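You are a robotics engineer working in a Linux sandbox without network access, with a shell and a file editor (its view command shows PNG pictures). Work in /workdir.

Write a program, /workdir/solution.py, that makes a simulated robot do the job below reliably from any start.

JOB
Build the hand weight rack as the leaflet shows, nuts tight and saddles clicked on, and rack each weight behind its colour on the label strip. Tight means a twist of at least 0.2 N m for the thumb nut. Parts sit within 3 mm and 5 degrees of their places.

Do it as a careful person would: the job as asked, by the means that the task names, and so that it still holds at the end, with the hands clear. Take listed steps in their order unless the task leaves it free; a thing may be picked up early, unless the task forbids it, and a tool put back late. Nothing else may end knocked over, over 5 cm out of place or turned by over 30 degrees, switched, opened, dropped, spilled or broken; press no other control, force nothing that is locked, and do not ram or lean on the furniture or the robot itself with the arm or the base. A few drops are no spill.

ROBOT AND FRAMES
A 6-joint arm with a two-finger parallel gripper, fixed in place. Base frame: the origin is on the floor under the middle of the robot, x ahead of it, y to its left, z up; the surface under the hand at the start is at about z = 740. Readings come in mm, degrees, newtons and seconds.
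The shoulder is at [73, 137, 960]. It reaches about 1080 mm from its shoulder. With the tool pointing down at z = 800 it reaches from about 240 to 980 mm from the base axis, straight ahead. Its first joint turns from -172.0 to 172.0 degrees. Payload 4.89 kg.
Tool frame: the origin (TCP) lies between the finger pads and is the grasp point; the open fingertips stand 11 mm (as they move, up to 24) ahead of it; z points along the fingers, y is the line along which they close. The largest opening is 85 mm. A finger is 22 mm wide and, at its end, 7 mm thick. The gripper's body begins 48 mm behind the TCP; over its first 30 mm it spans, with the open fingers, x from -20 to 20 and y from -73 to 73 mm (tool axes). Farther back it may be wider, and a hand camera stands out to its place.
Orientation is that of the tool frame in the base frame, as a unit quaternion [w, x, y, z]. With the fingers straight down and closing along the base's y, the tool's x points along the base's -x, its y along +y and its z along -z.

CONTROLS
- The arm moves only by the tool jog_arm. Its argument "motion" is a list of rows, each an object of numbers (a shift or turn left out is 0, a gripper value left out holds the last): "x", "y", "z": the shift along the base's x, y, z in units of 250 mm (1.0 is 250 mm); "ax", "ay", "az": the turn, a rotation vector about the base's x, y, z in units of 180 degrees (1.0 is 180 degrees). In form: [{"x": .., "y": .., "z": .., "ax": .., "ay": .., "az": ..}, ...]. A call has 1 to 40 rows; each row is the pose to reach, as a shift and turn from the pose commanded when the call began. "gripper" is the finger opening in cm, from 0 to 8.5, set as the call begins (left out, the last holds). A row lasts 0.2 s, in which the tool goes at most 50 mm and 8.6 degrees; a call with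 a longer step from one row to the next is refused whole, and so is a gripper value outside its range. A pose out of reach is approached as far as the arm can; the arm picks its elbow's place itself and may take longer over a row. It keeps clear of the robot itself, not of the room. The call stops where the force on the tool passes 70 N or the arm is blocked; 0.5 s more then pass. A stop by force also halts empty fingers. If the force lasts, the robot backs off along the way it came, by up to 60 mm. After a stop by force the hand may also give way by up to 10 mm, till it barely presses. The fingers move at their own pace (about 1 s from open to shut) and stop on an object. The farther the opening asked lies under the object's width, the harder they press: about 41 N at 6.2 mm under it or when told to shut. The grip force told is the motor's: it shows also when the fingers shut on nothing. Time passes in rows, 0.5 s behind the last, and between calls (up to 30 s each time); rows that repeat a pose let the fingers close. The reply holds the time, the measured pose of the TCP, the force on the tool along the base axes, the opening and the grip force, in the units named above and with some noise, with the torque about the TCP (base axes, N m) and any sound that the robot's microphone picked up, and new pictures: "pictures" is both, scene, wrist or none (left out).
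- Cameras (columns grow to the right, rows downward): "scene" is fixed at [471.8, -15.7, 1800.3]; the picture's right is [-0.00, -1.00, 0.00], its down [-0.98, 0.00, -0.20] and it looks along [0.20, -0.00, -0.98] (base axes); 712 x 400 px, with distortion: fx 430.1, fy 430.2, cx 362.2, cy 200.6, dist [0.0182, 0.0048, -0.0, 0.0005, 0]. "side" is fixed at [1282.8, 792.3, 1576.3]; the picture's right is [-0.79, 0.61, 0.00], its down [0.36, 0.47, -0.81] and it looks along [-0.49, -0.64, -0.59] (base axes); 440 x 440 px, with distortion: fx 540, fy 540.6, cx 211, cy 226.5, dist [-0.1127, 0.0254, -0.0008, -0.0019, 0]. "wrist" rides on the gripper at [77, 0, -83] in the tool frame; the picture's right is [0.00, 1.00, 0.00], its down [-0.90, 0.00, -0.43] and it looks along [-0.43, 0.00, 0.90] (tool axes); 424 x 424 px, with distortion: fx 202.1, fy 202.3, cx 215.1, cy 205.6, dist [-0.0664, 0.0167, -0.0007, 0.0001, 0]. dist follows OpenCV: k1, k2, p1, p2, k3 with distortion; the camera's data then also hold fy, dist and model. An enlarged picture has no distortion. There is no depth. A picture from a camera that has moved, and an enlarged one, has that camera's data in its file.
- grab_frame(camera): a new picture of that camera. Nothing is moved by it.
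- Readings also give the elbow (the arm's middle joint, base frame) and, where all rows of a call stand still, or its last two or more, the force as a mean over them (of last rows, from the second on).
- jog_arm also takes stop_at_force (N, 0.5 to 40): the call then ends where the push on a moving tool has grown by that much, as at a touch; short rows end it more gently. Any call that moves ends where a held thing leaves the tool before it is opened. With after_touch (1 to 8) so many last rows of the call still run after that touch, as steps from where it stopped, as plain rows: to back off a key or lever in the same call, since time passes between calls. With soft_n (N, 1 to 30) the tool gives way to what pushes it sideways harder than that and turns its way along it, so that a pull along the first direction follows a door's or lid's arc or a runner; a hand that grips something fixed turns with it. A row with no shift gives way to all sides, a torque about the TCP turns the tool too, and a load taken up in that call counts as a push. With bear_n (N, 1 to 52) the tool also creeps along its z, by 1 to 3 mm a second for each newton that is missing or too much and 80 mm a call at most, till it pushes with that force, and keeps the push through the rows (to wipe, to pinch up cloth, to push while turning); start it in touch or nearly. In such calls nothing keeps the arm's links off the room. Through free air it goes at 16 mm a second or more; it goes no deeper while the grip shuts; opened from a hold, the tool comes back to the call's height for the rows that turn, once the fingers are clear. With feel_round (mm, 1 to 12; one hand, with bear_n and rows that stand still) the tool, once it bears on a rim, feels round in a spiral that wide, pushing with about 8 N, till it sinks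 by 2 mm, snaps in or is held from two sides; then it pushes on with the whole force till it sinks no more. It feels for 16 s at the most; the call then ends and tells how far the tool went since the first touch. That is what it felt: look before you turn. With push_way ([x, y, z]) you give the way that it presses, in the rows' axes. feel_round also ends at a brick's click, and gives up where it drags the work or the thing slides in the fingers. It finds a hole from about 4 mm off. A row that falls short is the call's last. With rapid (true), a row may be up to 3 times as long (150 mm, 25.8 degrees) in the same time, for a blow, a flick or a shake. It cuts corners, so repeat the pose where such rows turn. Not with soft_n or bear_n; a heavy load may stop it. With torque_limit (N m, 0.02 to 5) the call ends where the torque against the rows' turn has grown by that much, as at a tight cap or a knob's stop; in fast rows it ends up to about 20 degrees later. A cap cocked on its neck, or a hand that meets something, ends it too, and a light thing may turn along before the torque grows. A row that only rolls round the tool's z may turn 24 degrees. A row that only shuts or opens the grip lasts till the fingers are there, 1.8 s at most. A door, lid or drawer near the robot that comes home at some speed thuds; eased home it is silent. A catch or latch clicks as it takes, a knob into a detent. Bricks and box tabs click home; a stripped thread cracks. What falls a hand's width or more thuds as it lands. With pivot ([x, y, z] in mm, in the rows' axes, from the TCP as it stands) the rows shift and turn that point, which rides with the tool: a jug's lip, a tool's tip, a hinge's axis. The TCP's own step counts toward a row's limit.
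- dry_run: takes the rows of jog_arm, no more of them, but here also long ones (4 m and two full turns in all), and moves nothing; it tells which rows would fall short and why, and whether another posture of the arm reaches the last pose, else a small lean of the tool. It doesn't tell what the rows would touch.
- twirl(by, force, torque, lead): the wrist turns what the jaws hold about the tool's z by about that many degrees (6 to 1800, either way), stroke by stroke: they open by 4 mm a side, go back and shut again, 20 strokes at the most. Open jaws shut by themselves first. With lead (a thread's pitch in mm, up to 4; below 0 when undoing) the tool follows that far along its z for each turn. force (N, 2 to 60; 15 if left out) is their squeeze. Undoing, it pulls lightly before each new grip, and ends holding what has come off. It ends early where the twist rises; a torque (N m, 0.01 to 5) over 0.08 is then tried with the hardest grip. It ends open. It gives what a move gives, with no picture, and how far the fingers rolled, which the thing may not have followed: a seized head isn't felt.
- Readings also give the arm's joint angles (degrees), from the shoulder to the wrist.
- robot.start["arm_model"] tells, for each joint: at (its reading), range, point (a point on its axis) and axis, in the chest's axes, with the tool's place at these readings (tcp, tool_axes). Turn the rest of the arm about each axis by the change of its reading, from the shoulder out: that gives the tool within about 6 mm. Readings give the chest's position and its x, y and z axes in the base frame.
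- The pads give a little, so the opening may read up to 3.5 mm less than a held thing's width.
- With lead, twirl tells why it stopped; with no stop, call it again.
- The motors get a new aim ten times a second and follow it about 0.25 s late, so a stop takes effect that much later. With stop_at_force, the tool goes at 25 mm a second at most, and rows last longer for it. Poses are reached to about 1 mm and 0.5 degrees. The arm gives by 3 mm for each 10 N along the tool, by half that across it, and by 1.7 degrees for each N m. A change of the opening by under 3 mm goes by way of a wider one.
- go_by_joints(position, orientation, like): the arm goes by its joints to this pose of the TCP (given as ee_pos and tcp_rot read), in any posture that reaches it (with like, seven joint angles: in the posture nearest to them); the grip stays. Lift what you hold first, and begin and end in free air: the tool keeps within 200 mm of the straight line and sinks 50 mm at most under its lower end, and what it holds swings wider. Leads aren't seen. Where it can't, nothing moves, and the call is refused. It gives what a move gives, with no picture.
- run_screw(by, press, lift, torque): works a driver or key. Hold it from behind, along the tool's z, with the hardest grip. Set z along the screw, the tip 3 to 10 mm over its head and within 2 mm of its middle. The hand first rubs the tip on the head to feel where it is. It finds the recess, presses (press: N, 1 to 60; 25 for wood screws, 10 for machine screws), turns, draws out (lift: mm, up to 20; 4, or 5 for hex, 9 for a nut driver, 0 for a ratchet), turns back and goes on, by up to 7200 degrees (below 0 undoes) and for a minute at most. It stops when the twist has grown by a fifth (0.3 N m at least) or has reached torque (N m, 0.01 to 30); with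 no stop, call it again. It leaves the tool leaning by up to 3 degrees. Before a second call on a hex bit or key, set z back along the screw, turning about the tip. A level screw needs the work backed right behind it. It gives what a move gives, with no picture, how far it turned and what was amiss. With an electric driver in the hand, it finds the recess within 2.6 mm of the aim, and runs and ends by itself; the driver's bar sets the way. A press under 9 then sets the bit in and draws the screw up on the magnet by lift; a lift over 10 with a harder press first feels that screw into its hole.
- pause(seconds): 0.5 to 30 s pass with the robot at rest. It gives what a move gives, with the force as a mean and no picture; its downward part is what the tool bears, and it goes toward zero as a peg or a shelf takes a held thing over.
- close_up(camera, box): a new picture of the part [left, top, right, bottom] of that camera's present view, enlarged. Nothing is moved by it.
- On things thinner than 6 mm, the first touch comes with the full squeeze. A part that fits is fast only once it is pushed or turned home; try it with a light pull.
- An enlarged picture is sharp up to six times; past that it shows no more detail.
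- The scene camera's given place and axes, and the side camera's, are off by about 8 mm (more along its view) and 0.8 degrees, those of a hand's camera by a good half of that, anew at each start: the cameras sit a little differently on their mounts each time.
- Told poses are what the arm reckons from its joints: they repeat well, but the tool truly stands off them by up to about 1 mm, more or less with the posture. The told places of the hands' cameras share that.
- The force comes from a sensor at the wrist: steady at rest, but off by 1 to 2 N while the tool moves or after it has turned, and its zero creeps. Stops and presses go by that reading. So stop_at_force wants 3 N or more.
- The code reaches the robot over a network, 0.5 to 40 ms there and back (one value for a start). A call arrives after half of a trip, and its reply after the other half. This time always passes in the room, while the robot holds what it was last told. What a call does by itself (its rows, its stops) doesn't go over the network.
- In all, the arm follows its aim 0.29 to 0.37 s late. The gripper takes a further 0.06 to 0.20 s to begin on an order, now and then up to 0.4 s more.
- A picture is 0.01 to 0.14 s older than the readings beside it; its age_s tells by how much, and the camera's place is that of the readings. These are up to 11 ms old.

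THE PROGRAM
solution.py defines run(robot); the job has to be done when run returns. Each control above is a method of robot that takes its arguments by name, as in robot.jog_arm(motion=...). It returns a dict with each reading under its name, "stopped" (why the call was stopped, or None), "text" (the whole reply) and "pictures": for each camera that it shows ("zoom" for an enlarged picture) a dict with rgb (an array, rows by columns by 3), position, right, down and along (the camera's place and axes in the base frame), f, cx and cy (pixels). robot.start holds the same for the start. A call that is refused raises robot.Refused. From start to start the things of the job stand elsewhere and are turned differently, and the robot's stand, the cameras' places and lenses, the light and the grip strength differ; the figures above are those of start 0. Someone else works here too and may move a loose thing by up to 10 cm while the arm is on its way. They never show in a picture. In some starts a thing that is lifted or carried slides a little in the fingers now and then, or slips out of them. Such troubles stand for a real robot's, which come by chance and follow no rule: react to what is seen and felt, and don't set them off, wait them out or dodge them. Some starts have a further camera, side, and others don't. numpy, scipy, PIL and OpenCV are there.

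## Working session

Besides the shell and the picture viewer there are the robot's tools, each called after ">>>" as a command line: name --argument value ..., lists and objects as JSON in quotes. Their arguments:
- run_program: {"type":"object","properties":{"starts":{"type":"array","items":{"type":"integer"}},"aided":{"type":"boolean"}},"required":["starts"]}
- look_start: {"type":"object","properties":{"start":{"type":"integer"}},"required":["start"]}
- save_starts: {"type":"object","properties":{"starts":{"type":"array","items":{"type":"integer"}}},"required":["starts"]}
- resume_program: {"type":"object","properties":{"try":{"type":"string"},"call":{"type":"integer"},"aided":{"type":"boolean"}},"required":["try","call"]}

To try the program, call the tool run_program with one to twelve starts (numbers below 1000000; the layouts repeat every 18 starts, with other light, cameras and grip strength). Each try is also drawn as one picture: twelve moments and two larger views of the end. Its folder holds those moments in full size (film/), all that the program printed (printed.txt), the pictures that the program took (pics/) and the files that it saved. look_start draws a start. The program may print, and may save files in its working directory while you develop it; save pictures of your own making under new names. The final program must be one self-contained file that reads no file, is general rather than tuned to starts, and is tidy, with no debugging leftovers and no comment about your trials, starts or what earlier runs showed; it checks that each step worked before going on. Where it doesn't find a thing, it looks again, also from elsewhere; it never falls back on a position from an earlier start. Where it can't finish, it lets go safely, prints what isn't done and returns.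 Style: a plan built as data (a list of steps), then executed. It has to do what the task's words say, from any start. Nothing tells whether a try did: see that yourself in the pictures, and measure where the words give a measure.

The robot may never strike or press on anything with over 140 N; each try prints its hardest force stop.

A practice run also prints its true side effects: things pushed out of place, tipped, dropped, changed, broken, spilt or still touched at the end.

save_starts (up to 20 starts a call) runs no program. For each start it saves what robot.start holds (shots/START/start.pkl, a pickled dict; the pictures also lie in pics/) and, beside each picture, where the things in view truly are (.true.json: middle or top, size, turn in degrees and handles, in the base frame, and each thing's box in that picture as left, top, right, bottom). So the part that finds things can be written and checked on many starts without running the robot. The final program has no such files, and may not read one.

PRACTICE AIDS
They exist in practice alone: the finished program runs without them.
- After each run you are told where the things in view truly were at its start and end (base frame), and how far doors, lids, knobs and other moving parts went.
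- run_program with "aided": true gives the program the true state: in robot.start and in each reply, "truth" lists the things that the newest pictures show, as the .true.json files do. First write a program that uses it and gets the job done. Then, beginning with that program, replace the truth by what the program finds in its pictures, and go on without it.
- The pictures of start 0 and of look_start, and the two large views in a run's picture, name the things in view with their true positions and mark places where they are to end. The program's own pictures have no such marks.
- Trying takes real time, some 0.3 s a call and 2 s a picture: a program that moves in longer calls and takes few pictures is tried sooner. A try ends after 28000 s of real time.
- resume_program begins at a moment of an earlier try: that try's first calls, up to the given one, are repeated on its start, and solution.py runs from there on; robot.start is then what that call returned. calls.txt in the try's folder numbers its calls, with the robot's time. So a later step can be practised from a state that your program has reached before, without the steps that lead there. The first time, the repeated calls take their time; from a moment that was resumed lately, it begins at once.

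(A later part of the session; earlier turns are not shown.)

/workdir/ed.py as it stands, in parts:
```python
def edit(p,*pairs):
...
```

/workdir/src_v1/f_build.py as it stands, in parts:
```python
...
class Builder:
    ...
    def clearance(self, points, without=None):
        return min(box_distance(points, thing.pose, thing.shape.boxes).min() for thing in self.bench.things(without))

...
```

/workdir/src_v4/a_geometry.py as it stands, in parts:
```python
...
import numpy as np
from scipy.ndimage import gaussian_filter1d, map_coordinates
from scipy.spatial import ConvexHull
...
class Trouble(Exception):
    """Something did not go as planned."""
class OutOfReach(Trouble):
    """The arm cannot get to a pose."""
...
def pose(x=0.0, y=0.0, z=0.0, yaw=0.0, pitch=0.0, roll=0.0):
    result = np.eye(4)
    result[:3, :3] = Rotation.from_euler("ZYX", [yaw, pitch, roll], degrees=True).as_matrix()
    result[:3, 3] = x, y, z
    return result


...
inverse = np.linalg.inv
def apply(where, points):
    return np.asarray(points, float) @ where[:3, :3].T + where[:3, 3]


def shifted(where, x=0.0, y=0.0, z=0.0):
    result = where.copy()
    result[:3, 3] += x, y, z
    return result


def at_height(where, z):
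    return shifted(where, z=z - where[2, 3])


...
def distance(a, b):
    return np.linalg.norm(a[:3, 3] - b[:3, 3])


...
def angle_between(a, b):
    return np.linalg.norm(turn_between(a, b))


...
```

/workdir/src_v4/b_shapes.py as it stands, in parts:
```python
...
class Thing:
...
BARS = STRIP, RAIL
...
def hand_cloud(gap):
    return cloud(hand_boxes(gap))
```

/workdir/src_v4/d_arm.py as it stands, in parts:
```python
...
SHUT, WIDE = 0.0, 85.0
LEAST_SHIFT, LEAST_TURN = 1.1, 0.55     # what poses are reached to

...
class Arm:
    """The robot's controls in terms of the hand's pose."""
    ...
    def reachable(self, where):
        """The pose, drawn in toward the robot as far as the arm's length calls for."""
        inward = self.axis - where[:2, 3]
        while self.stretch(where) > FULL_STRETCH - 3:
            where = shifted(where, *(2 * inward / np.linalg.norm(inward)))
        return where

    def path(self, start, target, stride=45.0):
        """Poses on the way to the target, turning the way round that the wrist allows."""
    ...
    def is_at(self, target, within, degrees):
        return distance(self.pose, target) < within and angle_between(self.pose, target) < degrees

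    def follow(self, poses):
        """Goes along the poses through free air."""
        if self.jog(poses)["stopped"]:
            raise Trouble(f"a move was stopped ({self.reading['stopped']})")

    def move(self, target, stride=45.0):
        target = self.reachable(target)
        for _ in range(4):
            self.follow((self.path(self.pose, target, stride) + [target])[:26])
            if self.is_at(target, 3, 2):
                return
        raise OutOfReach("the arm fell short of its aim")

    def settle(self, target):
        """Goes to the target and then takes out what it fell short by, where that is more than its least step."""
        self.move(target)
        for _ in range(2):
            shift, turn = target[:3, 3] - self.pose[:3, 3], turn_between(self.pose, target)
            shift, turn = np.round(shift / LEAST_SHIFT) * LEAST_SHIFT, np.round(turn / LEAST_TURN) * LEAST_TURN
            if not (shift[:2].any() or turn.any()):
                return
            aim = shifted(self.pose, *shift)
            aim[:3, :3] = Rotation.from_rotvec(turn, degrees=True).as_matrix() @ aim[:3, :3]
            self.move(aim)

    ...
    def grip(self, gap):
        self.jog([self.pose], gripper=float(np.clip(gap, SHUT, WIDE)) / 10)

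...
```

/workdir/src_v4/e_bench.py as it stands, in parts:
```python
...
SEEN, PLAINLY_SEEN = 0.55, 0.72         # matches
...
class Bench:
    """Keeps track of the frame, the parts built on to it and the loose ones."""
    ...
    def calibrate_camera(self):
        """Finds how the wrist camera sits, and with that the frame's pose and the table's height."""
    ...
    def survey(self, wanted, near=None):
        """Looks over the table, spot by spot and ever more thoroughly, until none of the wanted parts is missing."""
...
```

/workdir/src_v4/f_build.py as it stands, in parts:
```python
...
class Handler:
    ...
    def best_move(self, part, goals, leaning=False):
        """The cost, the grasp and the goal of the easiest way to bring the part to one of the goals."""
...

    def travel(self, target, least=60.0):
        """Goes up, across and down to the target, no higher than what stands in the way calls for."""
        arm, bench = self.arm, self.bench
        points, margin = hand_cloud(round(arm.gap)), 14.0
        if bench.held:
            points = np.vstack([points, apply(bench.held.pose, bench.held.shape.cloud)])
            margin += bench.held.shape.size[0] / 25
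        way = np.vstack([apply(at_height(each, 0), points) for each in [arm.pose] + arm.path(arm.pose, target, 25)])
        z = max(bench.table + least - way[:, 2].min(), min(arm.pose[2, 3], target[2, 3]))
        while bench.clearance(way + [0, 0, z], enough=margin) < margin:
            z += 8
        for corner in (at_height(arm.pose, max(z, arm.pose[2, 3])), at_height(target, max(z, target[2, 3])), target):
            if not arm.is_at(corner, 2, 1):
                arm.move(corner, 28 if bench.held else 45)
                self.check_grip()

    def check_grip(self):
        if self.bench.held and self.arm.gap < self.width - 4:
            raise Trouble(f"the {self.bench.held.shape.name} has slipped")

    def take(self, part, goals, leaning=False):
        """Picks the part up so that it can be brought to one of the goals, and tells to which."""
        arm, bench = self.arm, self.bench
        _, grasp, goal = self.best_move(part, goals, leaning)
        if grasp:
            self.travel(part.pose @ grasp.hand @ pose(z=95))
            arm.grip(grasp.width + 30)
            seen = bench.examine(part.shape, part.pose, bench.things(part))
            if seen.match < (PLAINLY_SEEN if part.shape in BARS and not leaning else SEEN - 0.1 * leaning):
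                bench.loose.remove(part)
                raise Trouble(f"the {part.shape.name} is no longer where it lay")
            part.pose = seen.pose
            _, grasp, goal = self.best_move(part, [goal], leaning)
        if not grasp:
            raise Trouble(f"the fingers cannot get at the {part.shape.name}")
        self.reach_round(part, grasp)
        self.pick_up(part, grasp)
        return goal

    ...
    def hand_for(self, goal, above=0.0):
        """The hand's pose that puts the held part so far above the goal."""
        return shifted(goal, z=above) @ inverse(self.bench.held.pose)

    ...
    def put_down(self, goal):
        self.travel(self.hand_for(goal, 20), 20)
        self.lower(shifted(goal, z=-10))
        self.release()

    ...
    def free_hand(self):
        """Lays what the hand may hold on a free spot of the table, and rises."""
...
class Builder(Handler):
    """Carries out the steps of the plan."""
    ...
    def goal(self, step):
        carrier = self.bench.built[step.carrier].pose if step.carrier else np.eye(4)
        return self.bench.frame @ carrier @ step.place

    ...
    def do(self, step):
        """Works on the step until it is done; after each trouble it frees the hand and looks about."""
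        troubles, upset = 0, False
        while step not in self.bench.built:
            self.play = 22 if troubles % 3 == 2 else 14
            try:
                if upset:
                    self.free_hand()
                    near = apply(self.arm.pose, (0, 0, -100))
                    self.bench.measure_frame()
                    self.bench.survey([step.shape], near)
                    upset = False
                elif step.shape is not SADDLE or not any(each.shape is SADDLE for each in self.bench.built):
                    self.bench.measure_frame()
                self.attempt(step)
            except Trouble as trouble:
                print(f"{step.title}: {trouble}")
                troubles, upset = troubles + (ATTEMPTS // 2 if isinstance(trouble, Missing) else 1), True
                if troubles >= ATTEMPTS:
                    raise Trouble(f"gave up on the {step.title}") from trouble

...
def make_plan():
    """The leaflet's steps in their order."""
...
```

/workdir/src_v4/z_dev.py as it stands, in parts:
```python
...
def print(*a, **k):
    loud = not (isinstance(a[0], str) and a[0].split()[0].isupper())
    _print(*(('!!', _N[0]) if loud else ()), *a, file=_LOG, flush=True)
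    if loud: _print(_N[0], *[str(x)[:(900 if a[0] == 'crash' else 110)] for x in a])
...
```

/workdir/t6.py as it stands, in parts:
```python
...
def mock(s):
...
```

```bash
cd /workdir && cat src/c_vision.py; cat sm.sh; ls; cat x4.py
```

```text
# ------------------------------------------------------------------ seeing

def tint(rgb, colour):
    """How strongly pixels show a colour, on a scale where a clear case is about 1."""
    red, green, blue = np.log(np.moveaxis(rgb, -1, 0) + 12)
    if colour in ("dark", "hole", "metal"):
        return (red + green + blue) * {"dark": -0.5, "hole": -1.0, "metal": 0.5}[colour]
    if colour in ("yellow", "grey"):
        return np.minimum(green - blue, 1.0) * (1.3 if colour == "yellow" else -1.3)
    if colour == "brass":
        return 1.3 * red - blue
    return 1.7 * (red - green) if colour == "pink" else 1.7 * (green - np.maximum(red, blue - 0.1))


class View:
    """An undistorted picture together with its camera."""

    def __init__(self, picture, correction=np.eye(4), gap=None):
        self.rgb = picture["rgb"].astype(np.float32)
        self.size = np.array(self.rgb.shape[1::-1])
        self.focal, self.centre = picture["f"], np.array([picture["cx"], picture["cy"]])
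        self.told = pose(*picture["position"])
        axes = np.column_stack([picture["right"], picture["down"], picture["along"]])
        self.told[:3, :3] = Rotation.from_matrix(axes).as_matrix()
        self.pose = self.told @ correction
        self.gap = gap
        self.hand = None if gap is None else self.told @ inverse(CAMERA_MOUNT)

    def project(self, points):
        local = (points - self.pose[:3, 3]) @ self.pose[:3, :3]
        return local[:, :2] / np.maximum(local[:, 2:], 1) * self.focal + self.centre, local[:, 2]

    def rays(self, pixels):
        return np.c_[(pixels - self.centre) / self.focal, np.ones(len(pixels))] @ self.pose[:3, :3].T

    def cast(self, rays, z):
        """Where rays from the camera meet the level plane at z."""
        return self.pose[:3, 3] + rays * ((z - self.pose[2, 3]) / rays[:, 2:])

    def shows(self, points, things=(), border=2):
        """Which points lie in the picture with neither the hand nor one of the things before them."""
        pixels, depth = self.project(points)
        seen = (depth > 10) & (pixels >= border).all(1) & (pixels <= self.size - 1 - border).all(1)
        screens = [(thing.pose, thing.shape.boxes) for thing in things]
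        if self.hand is not None:
            screens.append((self.hand, hand_boxes(self.gap)[:-1] + [[-1], [1]]))
        for where, boxes in screens:
            seen[seen] = ray_entry(self.pose[:3, 3], points[seen], where, boxes) > 0.995
        return seen

    def mask(self, colour, depth):
        """Per pixel, from 1 where it has the colour to -1 where it has not."""
        rgb = cv2.GaussianBlur(self.rgb, (0, 0), 0.8)
        if colour != "dark":
            return np.clip((tint(rgb, colour) - 0.62) / 0.15, -1, 1)
        light = rgb.max(2)
        width = int(90 * self.focal / depth) | 1
        ground = cv2.morphologyEx(cv2.blur(light, (5, 5)), cv2.MORPH_CLOSE, np.ones((width, width), np.uint8))
        dark = np.clip((0.63 - (light + 3) / (ground + 3)) / 0.1, -1, 1)
        return np.where(tint(rgb, "green") > 0.62, np.float32(-1), dark)


@dataclass
class Outline:
    """Samples along the edges of a model, as one view shows them."""
    points: np.ndarray          # in the part's own axes
    pixels: np.ndarray
    normals: np.ndarray         # outward, in the picture
    colours: np.ndarray
    solid: np.ndarray           # whether it is a solid's edge rather than a mark's

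    def only(self, keep):
        return Outline(*(column[keep] for column in vars(self).values()))


def outline_of(view, shape, where, others=()):
    """The edges that a part at this pose would show among the other things."""
    covered = np.zeros(view.size[::-1], np.uint8)
    columns = [(np.zeros((0, 3)), np.zeros((0, 2)), np.zeros((0, 2)), np.zeros(0, str), np.zeros(0, bool))]
    eye = apply(inverse(where), view.pose[:3, 3])
    for piece in shape.pieces:
        pixels, depth = view.project(apply(where, piece.points))
        sight = eye - piece.points.mean(0)
        crisp = piece.crisp or (np.inf if tilt_of(where) > 30 else 0)
        if depth.min() < 10 or not (piece.kind == SOLID or piece.kind * sight[2] > 0.4 * np.linalg.norm(sight)):
            continue
        first = cv2.convexHull(pixels.astype(np.float32), returnPoints=False)[:, 0]
        second = np.roll(first, -1)
        if piece.kind == SOLID:
            cv2.fillConvexPoly(covered, np.round(pixels[first]).astype(np.int32), 1)
        if not crisp:
            continue
        sides = pixels[second] - pixels[first]
        lengths = np.linalg.norm(sides, axis=1) + 1e-9
        ends = np.cumsum(lengths)
        along = np.arange(1.0, ends[-1], 4.0 if ends[-1] > 200 else 2.0)
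        k = np.searchsorted(ends, along)
        share = (1 - (ends[k] - along) / lengths[k])[:, None]
        near, far = share * depth[first[k], None], (1 - share) * depth[second[k], None]
        points = (piece.points[second[k]] * near + piece.points[first[k]] * far) / (near + far)
        samples = (points, pixels[first[k]] + share * sides[k], sides[k, ::-1] * [1, -1] / lengths[k, None],
                   np.full(len(k), piece.colour), np.full(len(k), piece.kind == SOLID))
        columns.append([column[points[:, 2] > piece.points[:, 2].max() - crisp] for column in samples])
    points, pixels, normals, colours, solid = (np.concatenate(column) for column in zip(*columns))
    beside = np.clip(np.round(pixels + 2.5 * normals), 0, view.size - 1).astype(int)
    world = apply(where, points)
    keep = ~(solid & (covered[beside[:, 1], beside[:, 0]] > 0))
    marks = points[~solid]
    sights = (eye - marks) / np.linalg.norm(eye - marks, axis=1, keepdims=True)
    keep[~solid] = np.all([shape.depth(marks + way * sights) < 0.1 for way in (4, 8, 12, 16)], axis=0)
    keep[keep] = view.shows(world[keep], others, border=4)
    for other in others:
        if other.shape.colour == shape.colour:
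            rim = keep & solid
            keep[rim] = np.isinf(ray_entry(view.pose[:3, 3], world[rim], other.pose, other.shape.boxes))
    return Outline(points, pixels, normals, colours, solid).only(keep)


def edge_offsets(view, outline, reach):
    """How many pixels outward of each sample its edge lies in the picture; nan where there is none."""
    step = 0.5
    offsets = np.arange(-np.ceil(reach) - 4, np.ceil(reach) + 4.1, step)
    grid = outline.pixels[:, None] + offsets[None, :, None] * outline.normals[:, None]
    sideways = (outline.normals[:, ::-1] * [1, -1])[:, None]
    profile = sum(cv2.remap(view.rgb, (grid + k * sideways).astype(np.float32), None, cv2.INTER_LINEAR,
                            borderMode=cv2.BORDER_REPLICATE) for k in (-1.2, 0, 1.2)) / 3
    strength = np.linalg.norm(gaussian_filter1d(profile, 1 / step, axis=1, order=1), axis=2) / step
    for colour in np.unique(outline.colours):
        rows = outline.colours == colour
        if colour != "any":
            fall = -gaussian_filter1d(tint(profile[rows], colour), 1.5 / step, axis=1, order=1) / step
            strength[rows] *= np.clip(fall / 0.03, 0, 1)
        if colour in STRIP.clues:       # only its colour tells a label's edge from the strip's, close beside it
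            labels = profile[rows & ~outline.solid]
            vivid = tint(labels, colour) * (labels.mean(2) + 12)
            strength[rows & ~outline.solid] = -gaussian_filter1d(vivid, 1.2 / step, axis=1, order=1) / step
    middle = strength[:, 1:-1]
    peak = (middle >= strength[:, :-2]) & (middle > strength[:, 2:]) & (middle > 2.0)
    nearness = np.exp(-(offsets[1:-1] / reach) ** 2) * (np.abs(offsets[1:-1]) <= reach)
    merit = np.sqrt(peak * middle) * nearness
    rows, best = np.arange(len(merit)), merit.argmax(1)
    a, b, c = (strength[rows, best + k] for k in range(3))
    found = offsets[best + 1] + step * (c - a) / (2 * np.maximum(2 * b - a - c, 1e-6))
    return np.where(merit[rows, best] > 0, found, np.nan)


def matched_edges(view, shape, where, others, reach):
    """The outline with its pixels moved onto the picture's edges."""
    outline = outline_of(view, shape, where, others)
    if not len(outline.points):
        return outline
    offsets = edge_offsets(view, outline, reach)
    outline.pixels = outline.pixels + offsets[:, None] * outline.normals
    return outline.only(np.isfinite(offsets))


def edge_equations(view, camera, where, edges, scale):
    """Robustly weighted misfits of the edges, and their slopes by the part's and the camera's twist."""
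    relative = inverse(camera) @ where
    local = apply(relative, edges.points)
    flat = local[:, :2] / local[:, 2:]
    misfit = ((flat * view.focal + view.centre - edges.pixels) * edges.normals).sum(1)
    slope = np.c_[edges.normals, -(flat * edges.normals).sum(1)] * view.focal / local[:, 2:]
    own = slope @ relative[:3, :3]
    weight = 1 / (scale * (1 + (misfit / (2 * scale)) ** 2))
    return (misfit * weight, np.c_[own, np.cross(edges.points, own)] * weight[:, None],
            -np.c_[slope, np.cross(local, slope)] * weight[:, None])


def spread(x, y, z, roll, pitch, yaw, axes=np.eye(4)):
    """The stiffness that holds a pose which may be off by about so much along and about these axes."""
    turn = np.kron(np.eye(2), axes[:3, :3])
    return turn @ np.diag(np.r_[x, y, z, np.radians([roll, pitch, yaw])] ** -2) @ turn.T


def fit(views, shape, guess, others=(), reach=5.0, freedom=None, start=None):
    """The part near the guess whose outline lies best on the edges, looked for within reach mm.

    With no freedom given, the part may only slide and turn as on a level surface.
    """
    if freedom is None:
        freedom = spread(10, 10, 0.01, 0.003, 0.003, 10, inverse(guess))
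    where = guess if start is None else start
    middle = apply(where, shape.middle)
    widest = [max(reach * view.focal / np.linalg.norm(middle - view.pose[:3, 3]), 3) for view in views]
    for windows in np.geomspace(widest, 2.5, 5):
        matches = [matched_edges(view, shape, where, others, window) for view, window in zip(views, windows)]
        if sum(len(edges.points) for edges in matches) < 12:
            return Thing(shape, guess)
        for sharpness in (2, 3, 5):
            change = inverse(guess) @ where
            normal = freedom.copy()
            pull = freedom @ np.r_[change[:3, 3], Rotation.from_matrix(change[:3, :3]).as_rotvec()]
            for view, edges, window in zip(views, matches, windows):
                misfit, slopes, _ = edge_equations(view, view.pose, where, edges, window / sharpness)
                normal += slopes.T @ slopes
                pull += slopes.T @ misfit
            where = where @ twist(-np.linalg.solve(normal, pull))
    return Thing(shape, where, agreement(views, shape, where, others))


def best_fit(views, shape, guess, others, reach, freedom=None, changes=()):
    """As fit, but where the match is not full it also tries changes of the guess, and poses that look alike."""
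    def best(first, starts):
        fits = [first] + [fit(views, shape, guess, others, reach, freedom, start) for start in starts]
        return max(fits, key=lambda each: each.match + 0.02 * (each is first))

    part = fit(views, shape, guess, others, reach, freedom)
    part = best(part, [guess @ change for change in changes if part.match < 0.75])
    return best(part, [part.pose @ change for change in shape.lookalikes if part.match < 0.95])


def confirmed(view, shape, where, others=(), colour=None, within=0.4):
    """For each sample of a part's outline, or of its edges of one colour: whether the picture has an edge there."""
    outline = outline_of(view, shape, where, others)
    if colour:
        outline = outline.only(outline.colours == colour)
    if not len(outline.points):
        return np.zeros(0, bool)
    depth = np.linalg.norm(apply(where, outline.points.mean(0)) - view.pose[:3, 3])
    tolerance = max(1.0, within * view.focal / depth)
    return np.abs(edge_offsets(view, outline, 3 * tolerance)) < tolerance


def agreement(views, shape, where, others=(), colour=None):
    """The share of the outline that the pictures confirm."""
    samples = np.concatenate([confirmed(view, shape, where, others, colour) for view in views])
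    return float(samples.mean()) if len(samples) >= 8 else 0.0


def calibrate(views, frame_pose, correction, reach):
    """The wrist camera's error of mounting and the frame's pose that explain all the views."""
    count = len(views)
    slips = np.zeros((count, 3))        # the arm's own small error at each view
    stiffness = np.r_[np.diag(spread(50, 50, 50, 0.001, 0.001, 10)), np.diag(spread(9, 9, 9, 1, 1, 1)),
                      np.full(3 * count, 0.05 ** -2)]
    for window in np.geomspace(reach, 2.5, 7):
        matches = []
        for view, slip in zip(views, slips):
            view.pose = view.told @ correction @ pose(*slip)
            matches.append(matched_edges(view, FRAME, frame_pose, (), window))
        for scale in (window / 2, window / 3, window / 5):
            normal, pull = np.diag(stiffness), stiffness * np.r_[np.zeros(12), slips.ravel()]
            for k, (view, edges) in enumerate(zip(views, matches)):
                camera = view.told @ correction @ pose(*slips[k])
                misfit, by_frame, by_camera = edge_equations(view, camera, frame_pose, edges, scale)
                slopes = np.c_[by_frame, by_camera, np.zeros((len(misfit), 3 * count))]
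                slopes[:, 12 + 3 * k:15 + 3 * k] = by_camera[:, :3]
                normal += slopes.T @ slopes
                pull += slopes.T @ misfit
            change = -np.linalg.solve(normal, pull)
            frame_pose, correction = frame_pose @ twist(change[:6]), correction @ twist(change[6:12])
            slips += change[12:].reshape(-1, 3)
    for view in views:
        view.pose = view.told @ correction
    return correction, frame_pose


def stencil(view, shape, colour, where, level, cell, half):
    """Weights that are positive on a part's silhouette, as cast on a level plane, and negative round it."""
    pieces = [piece for piece in shape.pieces if piece.colour == colour]
    inside = np.zeros((2 * half + 1, 2 * half + 1), np.uint8)
    centre = apply(where, shape.middle)[:2]
    for piece in pieces:
        spots = (view.cast(apply(where, piece.points) - view.pose[:3, 3], level)[:, :2] - centre) / cell + half
        cv2.fillConvexPoly(inside, cv2.convexHull(np.round(spots * 16).astype(np.int32)), 1, shift=4)
    band = cv2.dilate(inside, np.ones((5, 5), np.uint8)) - inside
    core = cv2.erode(inside, cv2.getStructuringElement(cv2.MORPH_CROSS, (3, 3)))
    return (core / max(core.sum(), 1) - band / max(band.sum(), 1)).astype(np.float32) / 2


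def search(view, shape, centre, radius, table, least=0.6):
    """Rough poses, best first, at which such a part may be standing on the table round the centre."""
    length = shape.size[0]
    cell = np.clip(length / 40, 1.5, 4.0)
    level = table + shape.middle[2]
    half, tile = int((0.6 * length + 35) / cell), int(max(150, length) / cell)
    count = int(np.ceil(2 * radius / cell))
    axis = (np.arange(count + 2 * half) - half) * cell - radius
    xs, ys = np.meshgrid(centre[0] + axis, centre[1] + axis)
    ground = np.c_[xs.ravel(), ys.ravel(), np.full(xs.size, level)]
    pixels = view.project(ground)[0].reshape(*xs.shape, 2).astype(np.float32)
    seen = view.shows(ground).reshape(xs.shape)
    maps = {colour: cv2.remap(view.mask(colour, view.pose[2, 3] - table), pixels, None, cv2.INTER_LINEAR) * seen
            for colour in shape.clues}
    turns = [pose(yaw=yaw) for yaw in np.arange(0, shape.symmetry, min(15, 1000 / length))]
    score, which = np.zeros((count, count)), np.zeros((count, count), int)
    for row, column in product(range(0, count, tile), repeat=2):
        window = np.s_[row:row + tile + 2 * half, column:column + tile + 2 * half]
        if min((layer[window] > 0).sum() for layer in maps.values()) * cell ** 2 < 4 * length:
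            continue
        x, y = xs[window].mean(), ys[window].mean()
        scores = np.array([np.mean([cv2.matchTemplate(
            layer[window], stencil(view, shape, colour, shifted(turn, x, y, table), level, cell, half), cv2.TM_CCORR)
            for colour, layer in maps.items()], axis=0) for turn in turns])
        score[row:row + tile, column:column + tile] = scores.max(0)
        which[row:row + tile, column:column + tile] = scores.argmax(0)
    xs, ys = xs[half:-half, half:-half], ys[half:-half, half:-half]
    found = []
    while score.max() > least and len(found) < 16:
        best = np.unravel_index(score.argmax(), score.shape)
        found.append(shifted(turns[which[best]], xs[best], ys[best], table))
        local = apply(inverse(found[-1]), np.dstack([xs, ys, np.full(xs.shape, level)])) - shape.middle
        score[(np.abs(local) < 0.8 * shape.size).all(2)] = 0
    return found


class Traces:
    """For a box of space: where several views show a part's colour that none of the known things accounts for."""

    def __init__(self, views, shape, things, low, high):
        self.shape, self.low = shape, low
        self.cell = max(2.0, np.cbrt(np.prod(high - low) / 300000))
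        counts = np.ceil((high - low) / self.cell).astype(int) + 1
        self.points = low + self.cell * np.indices(counts).reshape(3, -1).T
        votes = np.array([self.votes(view, things) for view in views])
        open_ = (votes > 0).any(0)
        for view, vote in zip(views, votes):
            vote[open_] *= view.shows(self.points[open_], things)
        for thing in things:
            open_[open_] = box_distance(self.points[open_], thing.pose, thing.shape.boxes) > -2
        self.field = np.where(open_, np.minimum(votes, 2 * votes).mean(0), -1).clip(-1).reshape(counts)

    def votes(self, view, things):
        colours = {self.shape.colour, *self.shape.clues}
        depth = np.linalg.norm(self.points.mean(0) - view.pose[:3, 3])
        mask = np.max([view.mask(colour, depth) for colour in colours], axis=0)
        bore = int(14 * view.focal / depth) | 1
        mask = cv2.morphologyEx(mask, cv2.MORPH_CLOSE, cv2.getStructuringElement(cv2.MORPH_ELLIPSE, (bore, bore)))
        known = np.zeros(mask.shape, np.uint8)
        for thing in things:
            for piece in thing.shape.pieces:
                if piece.colour in colours | {"any"}:
                    pixels = view.project(apply(thing.pose, piece.points))[0].clip(-9000, 9000)
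                    cv2.fillConvexPoly(known, cv2.convexHull(pixels.round().astype(np.int32)), 1)
        known = cv2.dilate(known, np.ones((3, 3), np.uint8), iterations=int(1 + view.focal / depth))
        mask = np.where(known, np.minimum(mask, 0), mask)
        return map_coordinates(mask, view.project(self.points)[0].T[::-1], order=1)

    def best_pose(self, random, count=1200):
        """The pose, turned any way, at which the part covers the most traces, if any; those are then used up."""
        shape = self.shape
        seeds = self.points[self.field.ravel() > 0.3]
        if not len(seeds):
            return None
        probes = (random.random((4000, 3)) - 0.5) * (shape.size + 14)
        depth = shape.depth(probes + shape.middle)
        probes = np.vstack([probes[depth > 0.5][:150], probes[np.abs(depth + 5) < 2][:150]])
        weights = np.where(shape.depth(probes + shape.middle) > 0, 1, -0.5)
        starts, ends = random.choice(seeds, count), random.choice(seeds, (count, 30))
        spans = np.linalg.norm(ends - starts[:, None], axis=2)
        ends = ends[np.arange(count), (spans * (spans < shape.size[0])).argmax(1)]
        x, y, z = (ends - starts + random.normal(size=(count, 3))).T
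        middles = (starts + ends) / 2
        turns = Rotation.from_euler("ZYX", np.c_[np.arctan2(y, x), -np.arctan2(z, np.hypot(x, y)),
                                                 random.uniform(0, 2 * np.pi, count)]).as_matrix()
        scores = np.full(count, -np.inf)
        for step in np.geomspace(5, 0.4, 80):
            jolts = random.normal(size=(2, len(scores), 3)) * step * (random.random((2, len(scores), 3)) < 0.5)
            new_middles = middles + np.einsum("nij,nj->ni", turns, jolts[0] * np.sqrt(shape.size / 30))
            new_turns = turns @ Rotation.from_rotvec(jolts[1] * 3 / shape.size[[1, 0, 0]]).as_matrix()
            cells = (probes @ new_turns.transpose(0, 2, 1) + new_middles[:, None] - self.low) / self.cell
            new_scores = weights @ map_coordinates(self.field, cells.T, order=1, cval=-1)
            better = new_scores > scores
            middles[better], turns[better], scores[better] = new_middles[better], new_turns[better], new_scores[better]
            keep = np.argsort(-scores)[:max(40, int(0.94 * len(scores)))]
            middles, turns, scores = middles[keep], turns[keep], scores[keep]
        where = pose(*(middles[0] - turns[0] @ shape.middle))
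        where[:3, :3] = turns[0]
        local = apply(inverse(where), self.points) - shape.middle
        self.field.ravel()[(np.abs(local) < shape.size / 2 + 8).all(1)] = -1
        return where if scores[0] > 0.25 * np.abs(weights).sum() else None


def fit_tumbled(views, shape, rough, others):
    """The part at a rough pose of which it is not known what side is up, and whether it is the right way round."""
    def rolled(where, step):
        return [where @ pose(*shape.middle, roll=roll) @ pose(*-shape.middle) for roll in range(0, 360, step)]

    freedom = spread(5, 5, 5, 15, 15, 15)
    fits = [fit(views, shape, guess @ pose(yaw=yaw), others, 6, freedom)
            for guess in rolled(rough, 30) for yaw in {NUT: (0, 36), STRIP: (0, 180)}.get(shape, (0,))]
    fits = [best_fit(views, shape, each.pose, others, 4, freedom)
            for each in sorted(fits, key=lambda each: -each.match)[:4]]
    part = max(fits, key=lambda each: each.match)
    if shape in WEIGHTS:
        part.pose = min(rolled(part.pose, 60), key=tilt_of)
    return part

#!/bin/bash
# sm.sh RUN FROM TO [pattern]: log lines between calls
awk -v a=$2 -v b=$3 '{ if ($1=="JOG"||$1=="CALL"||$1=="FIT"||$1=="!!") {split($2,q,","); n=q[length(q)]+0; if (n>m) m=n}; if (m>=a && m<=b) print }' runs/$1/log.txt | grep -E "${4:-.}" | sed -E 's/ +/ /g; s/\[ /[/g; s/ \]/]/g; s/-0\. /0 /g; s/\. / /g' | cut -c1-${W:-170}
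__pycache__
an0.py
base.py
build.sh
cal0.py
dv.py
ed.py
geo.py
geo2.py
he12.npy
lib.py
mkres.py
mkset.py
mock.py
mont.py
pics
refit.py
refit2.py
res.py
runs
set014.pkl
shots
sm.sh
solution.py
src
src_v1
src_v2
src_v3
src_v4
st.py
start0
t10.py
t2.py
t3.py
t4.py
t5.py
t6.py
t7.py
t8.py
t9.py
t_cal.py
t_lay.py
tools.py
v
x1.py
x2.py
x3.py
x4.py

def _run(robot):
    plan,arm,b,B=restore(robot); P=np.array(_ST['last'])
    b.survey([STRIP],P[:3,3]); B.do(plan[0])
    r=max((p for p in b.loose if p.shape is RAIL),key=lambda p:distance(p.pose,b.frame))
    sw=B.swing; flat=Shape('rail',RAIL.pieces[:4],180)
    B.swing=lambda s,l,g: sw(flat,l,g) if l[2,2]<0 else [shifted(e,z=max(0,7-k)) for k,e in enumerate(sw(flat,l,g))]
    r.pose=r.pose@pose(z=16,roll=180); _print(B.turn_over(r)); B.swing=sw
    B.do(plan[1])
_LIMIT[0]=1200
```

View /workdir/start0/pics/000_scene.png

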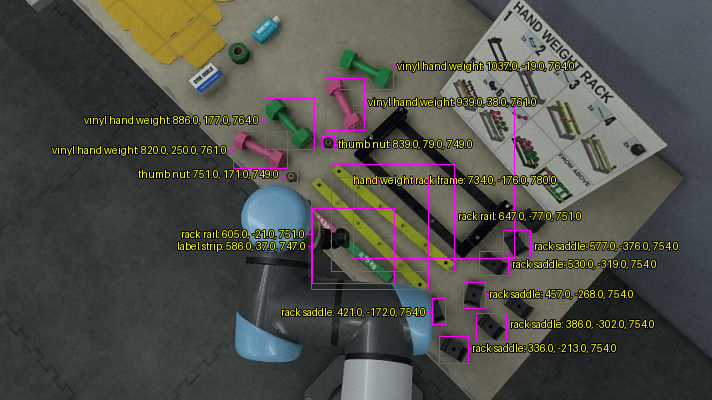

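```bash
cd /workdir && grep -l -E "slipped|left the|no longer in|leaves" runs/*/log.txt; grep -h -B3 -E "^!!.*(slipped|stopped)" runs/014_*/log.txt runs/017_*/log.txt | sed -E 's/ +/ /g' | cut -c1-260 | head -60
```

```text
runs/007_start0/log.txt
runs/007_start12/log.txt
runs/014_start182/log.txt
runs/014_start190/log.txt
runs/014_start191/log.txt
runs/017_start182/log.txt
runs/mock2/log.txt
runs/mock3/log.txt
runs/mock7/log.txt
CALL 281 jog_arm {'stop_at_force': 18} t 352.7 [580.9, -25.5, 785.7] F [-0.1, 0.0, -1.5] M [0.01, -0.01, 0.0] gap 24.1 26.4 
JOG 281 take pick_up feel [582. -25. 786.] y42 t0 by [ 0. 0. 20.] err [-0.1 -0.1 -0.1] [-0. 0.02 -0.07] gap 24.1 F [-0.1, 0.0, -1.5]
JOG 282 mount travel move [582. -25. 843.] y42 t0 by [ 0. 0. 56.2] err [0. 0.2 0.5] [0. 0. 0.] gap 0.0 F [0.1, -0.4, -0.6]
!! 282 label strip: the label strip has slipped
CALL 283 jog_arm {} t 354.8 [580.7, -25.3, 842.4] F [0.0, 0.0, 0.1] M [0.0, 0.03, 0.02] gap 0.0 19.8 stopped in row 1: the held thing left the tool; the commanded pose is now the measured one 
JOG 283 do free_hand move [582. -25. 843.] y42 t0 by [-0.07 0.06 47.22] err [ -0.13 -0.06 -47.22] [0. 0. 0.] gap 0.0 F [0.0, 0.0, 0.1]
!! 283 label strip: a move was stopped (stopped in row 1: the held thing left the tool; the commanded pose is now the measured one)
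--
JOG 230 mount travel move [572. 6. 883.] y47 t0 by [ 0. 0. 96.96] err [0. 0.1 0.34] [0. 0. 0.] gap 24.8 F [-0.5, 0.5, -3.8]
CALL 231 jog_arm {} t 257.7 [740.6, -167.2, 882.9] F [0.1, 0.3, -0.6] M [-0.06, 0.0, 0.0] gap 0.0 23.3 stopped in row 10: the held thing left the tool; the commanded pose is now the measured one 
JOG 231 mount travel move [ 741. -168. 883.] y41 t0 by [ 196.9 -201.58 -0.34] err [-27.6 27.88 0.44] [-0.16 0.45 0.61] gap 0.0 F [0.1, 0.3, -0.6]
!! 231 back rail: a move was stopped (stopped in row 10: the held thing left the tool; the commanded pose is now the measured one)
--
CALL 106 jog_arm {'stop_at_force': 18} t 106.4 [438.7, -16.6, 787.3] F [0.1, 0.2, -1.7] M [-0.03, 0.02, -0.03] gap 23.9 35.9 
JOG 106 take pick_up feel [439. -16. 787.] y42 t0 by [ 0. 0. 20.] err [ 0.1 -0.2 0.4] [0.01 0.02 0.01] gap 23.9 F [0.1, 0.2, -1.7]
JOG 107 mount travel move [439. -16. 843.] y42 t0 by [ 0. 0. 55.69] err [-0.1 0.1 0.31] [-0.15 0.07 -0. ] gap 0.0 F [0.3, -0.1, -0.4]
!! 107 label strip: the label strip has slipped
CALL 108 jog_arm {} t 108.4 [438.6, -16.5, 845.5] F [-1.4, 0.1, 0.4] M [0.0, -0.16, -0.01] gap 0.0 26.6 stopped in row 2: the held thing left the tool; the commanded pose is now the measured one 
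JOG 108 do free_hand move [439. -16. 845.] y42 t0 by [-0.06 0.16 47.44] err [ 0.06 -0.16 -45.24] [0. 0. 0.] gap 0.0 F [-1.4, 0.1, 0.4]
!! 108 label strip: a move was stopped (stopped in row 2: the held thing left the tool; the commanded pose is now the measured one)
--
CALL 109 jog_arm {'stop_at_force': 18} t 659.8 [576.8, -30.6, 786.3] F [-0.1, 0.1, -1.7] M [0.0, -0.02, -0.01] gap 24.1 26.4 
JOG 109 take pick_up feel [578. -30. 786.] y46 t0 by [ 0. 0. 20.] err [ 0.2 -0.1 -0.4] [-0. -0.01 0. ] gap 24.1 F [-0.1, 0.1, -1.7]
JOG 110 travel move follow [578. -31. 844.] y46 t0 by [ 0. 0. 56.51] err [ 0.1 -0.6 0.69] [0. 0. 0.] gap 0.0 F [-0.1, 0.3, -0.4]
!! 110 label strip: the label strip has slipped
```

```bash
cd /workdir && cat ed.py && python3 - <<'E'
from ed import edit
edit('f_build.py',
('    def travel(self, target, least=60.0):', '    def check_grip(self):'),
'''    def travel(self, target):
        """Goes up, across and down to the target, nowhere much higher than what stands in the way calls for."""
        arm, bench = self.arm, self.bench
        points, least, margin, stride = hand_cloud(round(arm.gap)), 60.0, 18.0, 32.0
        if bench.held:
            points = np.vstack([points, bench.held.cloud])
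            least, margin, stride = 18.0, 13 + bench.held.shape.size[0] / 50, 22.0

        def height_needed(where):
            level = apply(at_height(where, 0), points)
            z = max(bench.table + least - level[:, 2].min(), min(arm.pose[2, 3], target[2, 3]))
            while bench.clearance(level + [0, 0, z], enough=margin) < margin:
                z += 6
            return z

        way = [arm.pose] + arm.path(arm.pose, at_height(target, arm.pose[2, 3]), stride)
        heights = maximum_filter1d([height_needed(each) for each in way], 3)
        heights[[0, -1]] = np.maximum(heights[[0, -1]], (arm.pose[2, 3], target[2, 3]))
        ramps = stride * np.abs(np.subtract.outer(range(len(way)), range(len(way))))
        way = [arm.reachable(at_height(*each)) for each in zip(way, (heights - ramps).max(1))]
        if not arm.is_at(way[0], 2, 1):
            arm.move(way[0], stride)
            self.check_grip()
        for first in range(1, len(way), MOST_ROWS):
            arm.follow(way[first:first + MOST_ROWS])
            self.check_grip()
        if not arm.is_at(target, 2, 1):
            arm.move(target, stride)
            self.check_grip()

''',
'self.travel(self.hand_for(goal, 20), 20)', 'self.travel(self.hand_for(goal, 20))')
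edit('d_arm.py', '[target])[:26])', '[target])[:MOST_ROWS])',
'LEAST_SHIFT, LEAST_TURN', 'MOST_ROWS = 26                  # in one call\nLEAST_SHIFT, LEAST_TURN')
edit('a_geometry.py', 'gaussian_filter1d, map_coordinates', 'gaussian_filter1d, map_coordinates, maximum_filter1d')
E
grep -n "def check_grip" -B3 src/f_build.py; sed -n 1,60p mock.py
```

```text
def edit(p,*pairs):
    p='/workdir/src/'+p; s=open(p).read()
    for a,b in zip(pairs[::2],pairs[1::2]):
        if isinstance(a,tuple):
            assert s.count(a[0])==1,(s.count(a[0]),a[0]); i=s.index(a[0]); j=s.index(a[1],i) if a[1] else len(s); s=s[:i]+b+s[j:]
        else:
            assert s.count(a)==1,(s.count(a),a); s=s.replace(a,b)
    open(p,'w').write(s)
115-            arm.move(target, stride)
116-            self.check_grip()
117-
118:    def check_grip(self):
"""kinematic stand-in for catching coding errors: python3 mock.py LAYOUT [drop probability] [seed]"""
import sys,os,json,pickle,numpy as np,cv2
import lib; from lib import *
from t6 import mock
COL=dict(dark=(45,45,48),yellow=(175,175,50),pink=(200,90,130),green=(50,140,85),any=(200,200,195),brass=(190,140,60),hole=(8,8,8),grey=(130,130,130),metal=(170,170,170))
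class Mock:
    class Refused(Exception): pass
    def __init__(s,k,p,seed):
        B=mock(k); b=B.bench; s.start=B.arm.robot.start; s.hand=B.arm.pose; s.gap=85.; s.held=None; s.t=0; s.p=p; s.r=np.random.default_rng(seed)
        for _ in range(2):
            w=max((b.facing@pose(x,y,0,20) for x in range(250,400,20) for y in range(-250,60,20)),key=lambda w:b.clearance(apply(w,SADDLE.cloud),None,60)); b.loose.append(Thing(SADDLE,w))
        s.things=b.things(); s.goals=[]
        for st in B.plan: g=B.goal(st); b.built[st]=Thing(st.shape,inverse(b.frame)@g); s.goals.append((st.shape,g))
        s.heard=''; s.frame=b.frame
    def reply(s,stop=None,**k):
        x,y,z,w=Rotation.from_matrix((s.hand@TOOL_TO_HAND)[:3,:3]).as_quat(); t,s.heard=s.heard,''
        return dict(ee_pos=s.hand[:3,3].round(1).tolist(),tcp_rot=[w,x,y,z],finger_gap=round(s.gap,1),text=t,stopped=stop,contact_force=[0,0,0],ft_torque=[0,0,0],gripper_force=0,time_s=round(s.t,1),**k)
    def goal(s,t): return next((g for sh,g in s.goals if sh is t.shape and level_distance(g,t.pose)<2 and tilt_of(t.pose)%60<4),None)
    def drop(s,tumble):
        t=s.held[0]; s.held=None; g=s.goal(t)
        if g is not None and not tumble: t.pose=at_height(t.pose,g[2,3]); return
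        m=t.middle; R=t.pose
        if tumble: R=pose(yaw=s.r.normal()*(4 if t.shape.size[0]>200 else 40))@R@[pose(roll=90),pose(roll=-90),pose(roll=180),pose(pitch=90)][s.r.integers(4 if t.shape.size[0]<60 else 3)]
        ups=np.array([pose(pitch=p,roll=r)[2,:3] for p,r in ([(0,r) for r in range(0,360,60)] if t.shape in(PINK,GREEN) else [(0,0),(0,90),(0,-90),(0,180),(90,0),(-90,0)])])
        if t.shape is NUT: ups=np.array([[0,0,1],[0,0,-1]]+[T[:3,0] for T in NUT.turns])
        u=ups[(ups@R[2,:3]+0.3*(np.arange(len(ups))==0)*(t.shape.size[0]>200)).argmax()]
        R=R.copy(); R[:3,:3]=Rotation.align_vectors([[0,0,1]],[R[:3,:3]@u])[0].as_matrix()@R[:3,:3]
        R=shifted(R,*(m-apply(R,t.shape.middle)))
        while apply(R,t.shape.points)[:,2].min()>741 and min(box_distance(apply(R,t.shape.cloud),o.pose,o.shape.boxes).min() for o in s.things if o is not t)>0.7: R=shifted(R,z=-1)
        low=apply(R,t.shape.points)[:,2].min()
        t.pose=shifted(R,z=740-low) if low<742 else R
        print('  mock: dropped' if tumble else '  mock: set',t.shape.name,t.middle.round(),t.pose[2,:3].round(2))
    def jog_arm(s,motion,gripper=None,stop_at_force=None,bear_n=None,**k):
        assert 1<=len(motion)<=40
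        if gripper is not None:
            if s.held and gripper*10>s.gap: s.drop(False)
            s.gap=gripper*10; s.t+=1
            if gripper==0:
                zone=apply(s.hand,block((-8,0,8),np.arange(-30,30,.5),(-21,-17,-10)))
                for t in s.things[1:-1]:
                    ins=t.shape.depth(apply(inverse(t.pose),zone))>0
                    if ins.sum()>20: s.gap=np.ptp(apply(inverse(s.hand),zone[ins])[:,1])+.5; s.held=(t,inverse(s.hand)@t.pose); s.slip=s.r.integers(2,6) if s.r.random()<s.p and not hasattr(t,'fell') else 999; t.fell=1; break
        h0=s.hand.copy(); s.t+=.5
        if 'push_way' in k:
            t=min(s.things[1:-1],key=lambda t:np.linalg.norm(t.middle-apply(h0,(0,0,-24)))); t.pose=shifted(t.pose,motion[-1]['x']*250,motion[-1]['y']*250); print('  mock: dragged',t.shape.name)
        for m in motion:
            h=shifted(h0,*[m[a]*250 for a in 'xyz']); h[:3,:3]=Rotation.from_rotvec([m['a'+a]*np.pi for a in 'xyz']).as_matrix()@h0[:3,:3]
            assert distance(h,s.hand)<=50 and angle_between(h,s.hand)<=8.6
            s.hand=h; s.t+=.2
            pts=apply(h,hand_cloud(round(s.gap)))
            for o in s.things:
                if not(s.held and o is s.held[0]) and distance(o.pose,h)<400 and o.shape.depth(apply(inverse(o.pose),pts)).max()>2: print('  mock: HAND HITS',o.shape.name)
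            if pts[:,2].min()<740: print('  mock: HAND HITS table')
            if s.held:
                t=s.held[0]; t.pose=h@s.held[1]; g=s.goal(t)
                pen=740-apply(t.pose,t.shape.points)[:,2].min() if g is None else g[2,3]+7.6*(t.shape is NUT)-t.pose[2,3]
                if pen>0.2 and m['z']<0 and (stop_at_force or bear_n):
                    s.hand=shifted(h,z=pen); t.pose=s.hand@s.held[1]
                    if g is not None and t.shape is SADDLE and s.r.random()<.7: s.heard='heard: snap'
                    return s.reply('touch')
```

```bash
cd /workdir && python3 - <<'E'
from ed import edit
edit('f_build.py', '60.0, 18.0, 32.0', '60.0, 18.0, 29.0',
'''        for first in range(1, len(way), MOST_ROWS):
            arm.follow(way[first:first + MOST_ROWS])
            self.check_grip()
''','''        if not arm.is_at(way[-1], 2, 1):
            arm.follow(way[1:] + way[-1:])
            self.check_grip()
''',
'            except Trouble as trouble:\n                print(f"{step', '            except (Trouble, self.arm.robot.Refused) as trouble:\n                print(f"{step',
'''            if seen.match < (PLAINLY_SEEN if part.shape in BARS and not leaning else SEEN - 0.1 * leaning):
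''','''            if seen.match < (SEEN - 0.1 if leaning else PLAINLY_SEEN if part.shape in BARS else SEEN):
''')
edit('d_arm.py', ('    def follow(self, poses):','    def settle('),
'''    def follow(self, poses):
        """Goes along the poses through free air."""
        for first in range(0, len(poses), MOST_ROWS):
            rows = self.path(self.pose, poses[first]) + poses[first + 1:first + MOST_ROWS]
            if self.jog(rows)["stopped"]:
                raise Trouble(f"a move was stopped ({self.reading['stopped']})")

    def move(self, target, stride=45.0):
        target = self.reachable(target)
        for _ in range(3):
            self.follow(self.path(self.pose, target, stride) + [target])
            if self.is_at(target, 3, 2):
                return
        raise OutOfReach("the arm fell short of its aim")

''')
E
cat > x5.py <<'E'

# stress: let go of parts on their way
_DROPS = {'label strip': 1, 'front rail': 1, 'back rail': 1}; _STEPS = slice(0, 3)
_mount = Builder.mount; _follow = Arm.follow
def _smount(self, step):
    if not _DROPS.get(step.title): return _mount(self, step)
    _DROPS[step.title] -= 1; B = self
    def follow(arm, poses):
        if traceback.extract_stack()[-2].name != 'travel' or len(poses) < 3: return _follow(arm, poses)
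        Arm.follow = _follow
        k = int(_R.integers(0, len(poses) - 1)); kind = _R.choice(['plain', 'tilt', 'tilt'])
        if k: arm.follow(poses[:k])
        if kind == 'tilt':
            small = step.shape.size[0] < 60
            h = arm.pose @ pose(roll=_R.choice([-1, 1]) * _R.uniform(35, 58), pitch=_R.normal() * (25 if small else 3), yaw=_R.normal() * 5)
            pts = np.vstack([hand_cloud(round(arm.gap) + 14), B.bench.held.cloud])
            while B.bench.clearance(apply(h, pts)) < 15 or apply(h, pts)[:, 2].min() < B.bench.table + 20: h = shifted(h, z=5)
            arm.move(at_height(arm.pose, h[2, 3])); arm.move(h); arm.grip(arm.gap + 14); arm.jog([arm.pose] * 3); arm.move(at_height(poses[k], h[2, 3]))
        else:
            arm.jog(arm.path(arm.pose, poses[k]) + poses[k + 1:k + 3], gripper=arm.gap / 10 + .8)
        arm.grip(0); print('drop', step.title, kind, k, 'of', len(poses), (inverse(B.bench.facing) @ arm.pose)[:3, 3].round())
    Arm.follow = follow
    try: return _mount(self, step)
    finally: Arm.follow = _follow
Builder.mount = _smount
def _run(robot):
    global _R
    _R = np.random.default_rng(int(abs(sum(robot.start['pictures']['scene']['position'])) * 1000))
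    plan = make_plan(); arm = Arm(robot); bench = Bench(arm, [s.shape for s in plan]); B = Builder(arm, bench, plan)
    bench.calibrate_camera(); bench.survey(bench.shapes)
    for s in plan[_STEPS]:
        try: B.do(s)
        except Trouble as t: print('fail', t); B.free_hand()
    print('built', len(bench.built))
_LIMIT[0] = 3300
E
grep -n "print(" src/[a-f]*.py | cut -c1-110; ./build.sh dev x5.py; tail -5 t6.py; export OMP_NUM_THREADS=1; cat > t11.py <<'E'
import sys,time; from lib import *; from t6 import mock
np.set_printoptions(precision=0,suppress=True,linewidth=200)
for k in (0,3):
    B=mock(k); b=B.bench; arm=B.arm
    def jog(poses,**o):
        p=arm.pose
        for q in poses: assert distance(p,q)<50 and angle_between(p,q)<8.6; p=q
        arm.pose=poses[-1]; print('   ',np.array([apply(q,b.held.cloud)[:,2].min()-740 for q in poses])); return dict(stopped=None)
    arm.jog=jog
    for st in B.plan:
        g=B.goal(st); ps=[p for p in b.loose if p.shape is st.shape]
        if ps and B.plan.index(st) in (0,1,2,3,6,13):
            p=ps[0]; c,gr,go=B.best_move(p,[g]); b.loose.remove(p); b.held=Thing(p.shape,inverse(gr.hand)); arm.gap=B.width=gr.width; arm.pose=shifted(p.pose@gr.hand,z=20)
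            t=time.time(); print(st.title); B.travel(B.hand_for(go,st.entry+25)); print('   %.2f s'%(time.time()-t))
        b.built[st]=Thing(st.shape,inverse(b.frame)@g)
E
python3 t11.py
```

```text
src/e_bench.py:193:        print('RACKCHECK', len(samples), '%.2f' % samples.mean())
src/e_bench.py:277:        print('IDENT', shape.name, [v.n for v in views], '%.2f' % part.match, part.middle, 
src/f_build.py:196:        print('HELD', held.shape.name, '%.2f' % seen.match, (inverse(arm.pose) @ seen.pose 
src/f_build.py:242:                print('LAYOUT', part.shape.name, rest)
src/f_build.py:275:        print('TURNOVER', shape.name, first.hand[:3, 3], tilt_of(second.hand))
src/f_build.py:316:        print('DRAG', part.shape.name, way, tilt_of(hand), merit(way), merit(0 * way))
src/f_build.py:424:        print('INSERT', step.title, '%.1f' % first, (inverse(goal) @ self.arm.pose @ self.b
src/f_build.py:439:            print('SCREW', self.height_over(goal))
src/f_build.py:451:            print('PLACED', step.title, '%.2f' % seen.match, off[:3, 3], turn_between(np.ey
src/f_build.py:500:                print(f"{step.title}: {trouble}")
src/f_build.py:548:        print(f"Stopping: {trouble}")
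src/f_build.py:551:    print("Not done: " + ", ".join(left) if left else "The rack is built and the weights ar
                    w=min((box_distance(pts,t.pose,t.shape.boxes).min(),t.shape.name[:5]) for t in b.things(p))
                    out.append('r%.0f %.0f%s g%.0f'%(B.arm.roll(h),*w,min(B.effort(goals[0]@t@g.hand,g.width,p) for t in p.shape.turns)))
            b.loose.remove(p)
        b.built[step]=Thing(step.shape,inverse(b.frame)@goals[0])
    print(s,'L%.1f'%b.leaflet.match,*out)
label strip
    [38. 38.]
    [44. 44. 44. 44. 44. 44. 50. 62. 62. 62.]
    [54. 54.]
   0.14 s
front rail
    [35. 50. 50.]
    [ 56.  76.  98.  98. 105. 105.]
   0.16 s
back rail
    [ 20.  22.  44.  64.  86. 104. 104. 104. 104. 104.  98.  98. 105. 105.]
   0.42 s
nut on the front rail
    [ 20.  20.  20.  20.  36.  58.  80.  92.  98. 105. 105.]
   0.10 s
saddle 2 on the front rail
    [20. 20. 20. 20. 20. 20. 26. 44. 56. 74. 80. 86. 92. 92. 92. 92.]
   0.24 s
pink weight in place 1
    [41. 61. 82. 82.]
    [104. 104. 104. 104. 104. 104. 104. 104. 109. 109.]
   0.32 s
label strip
    [38. 38.]
    [44. 44. 44. 44. 44. 44. 44. 44. 44. 44. 44. 44. 44. 50. 50. 50. 50. 50. 50. 50. 62. 68. 68. 68. 68.]
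    [54. 54.]
   0.39 s
front rail
    [40. 60. 60.]
    [ 82. 104. 104. 104. 104. 104.  98.  98. 105. 105.]
   0.33 s
back rail
    [ 20.  36.  58.  80.  98.  98. 105. 105.]
   0.15 s
nut on the front rail
    [ 20.  20.  32.  44.  50.  58.  80.  86.  86.  86.  92.  92.  92.  86.  86.  86.  80.  80.  86.  86.  92.  98. 105. 105.]
   0.46 s
saddle 2 on the front rail
    [ 32.  44.  50.  58.  80.  86.  92.  92.  92.  92.  98. 104. 104. 104. 104. 104.]
    [91. 91.]
   0.40 s
pink weight in place 1
    [ 20.  38.  60.  82. 104. 104. 104. 104. 104. 104. 104. 104. 104. 104. 104. 104. 104. 104. 104. 104. 104. 104. 109. 109.]
   0.77 s
```

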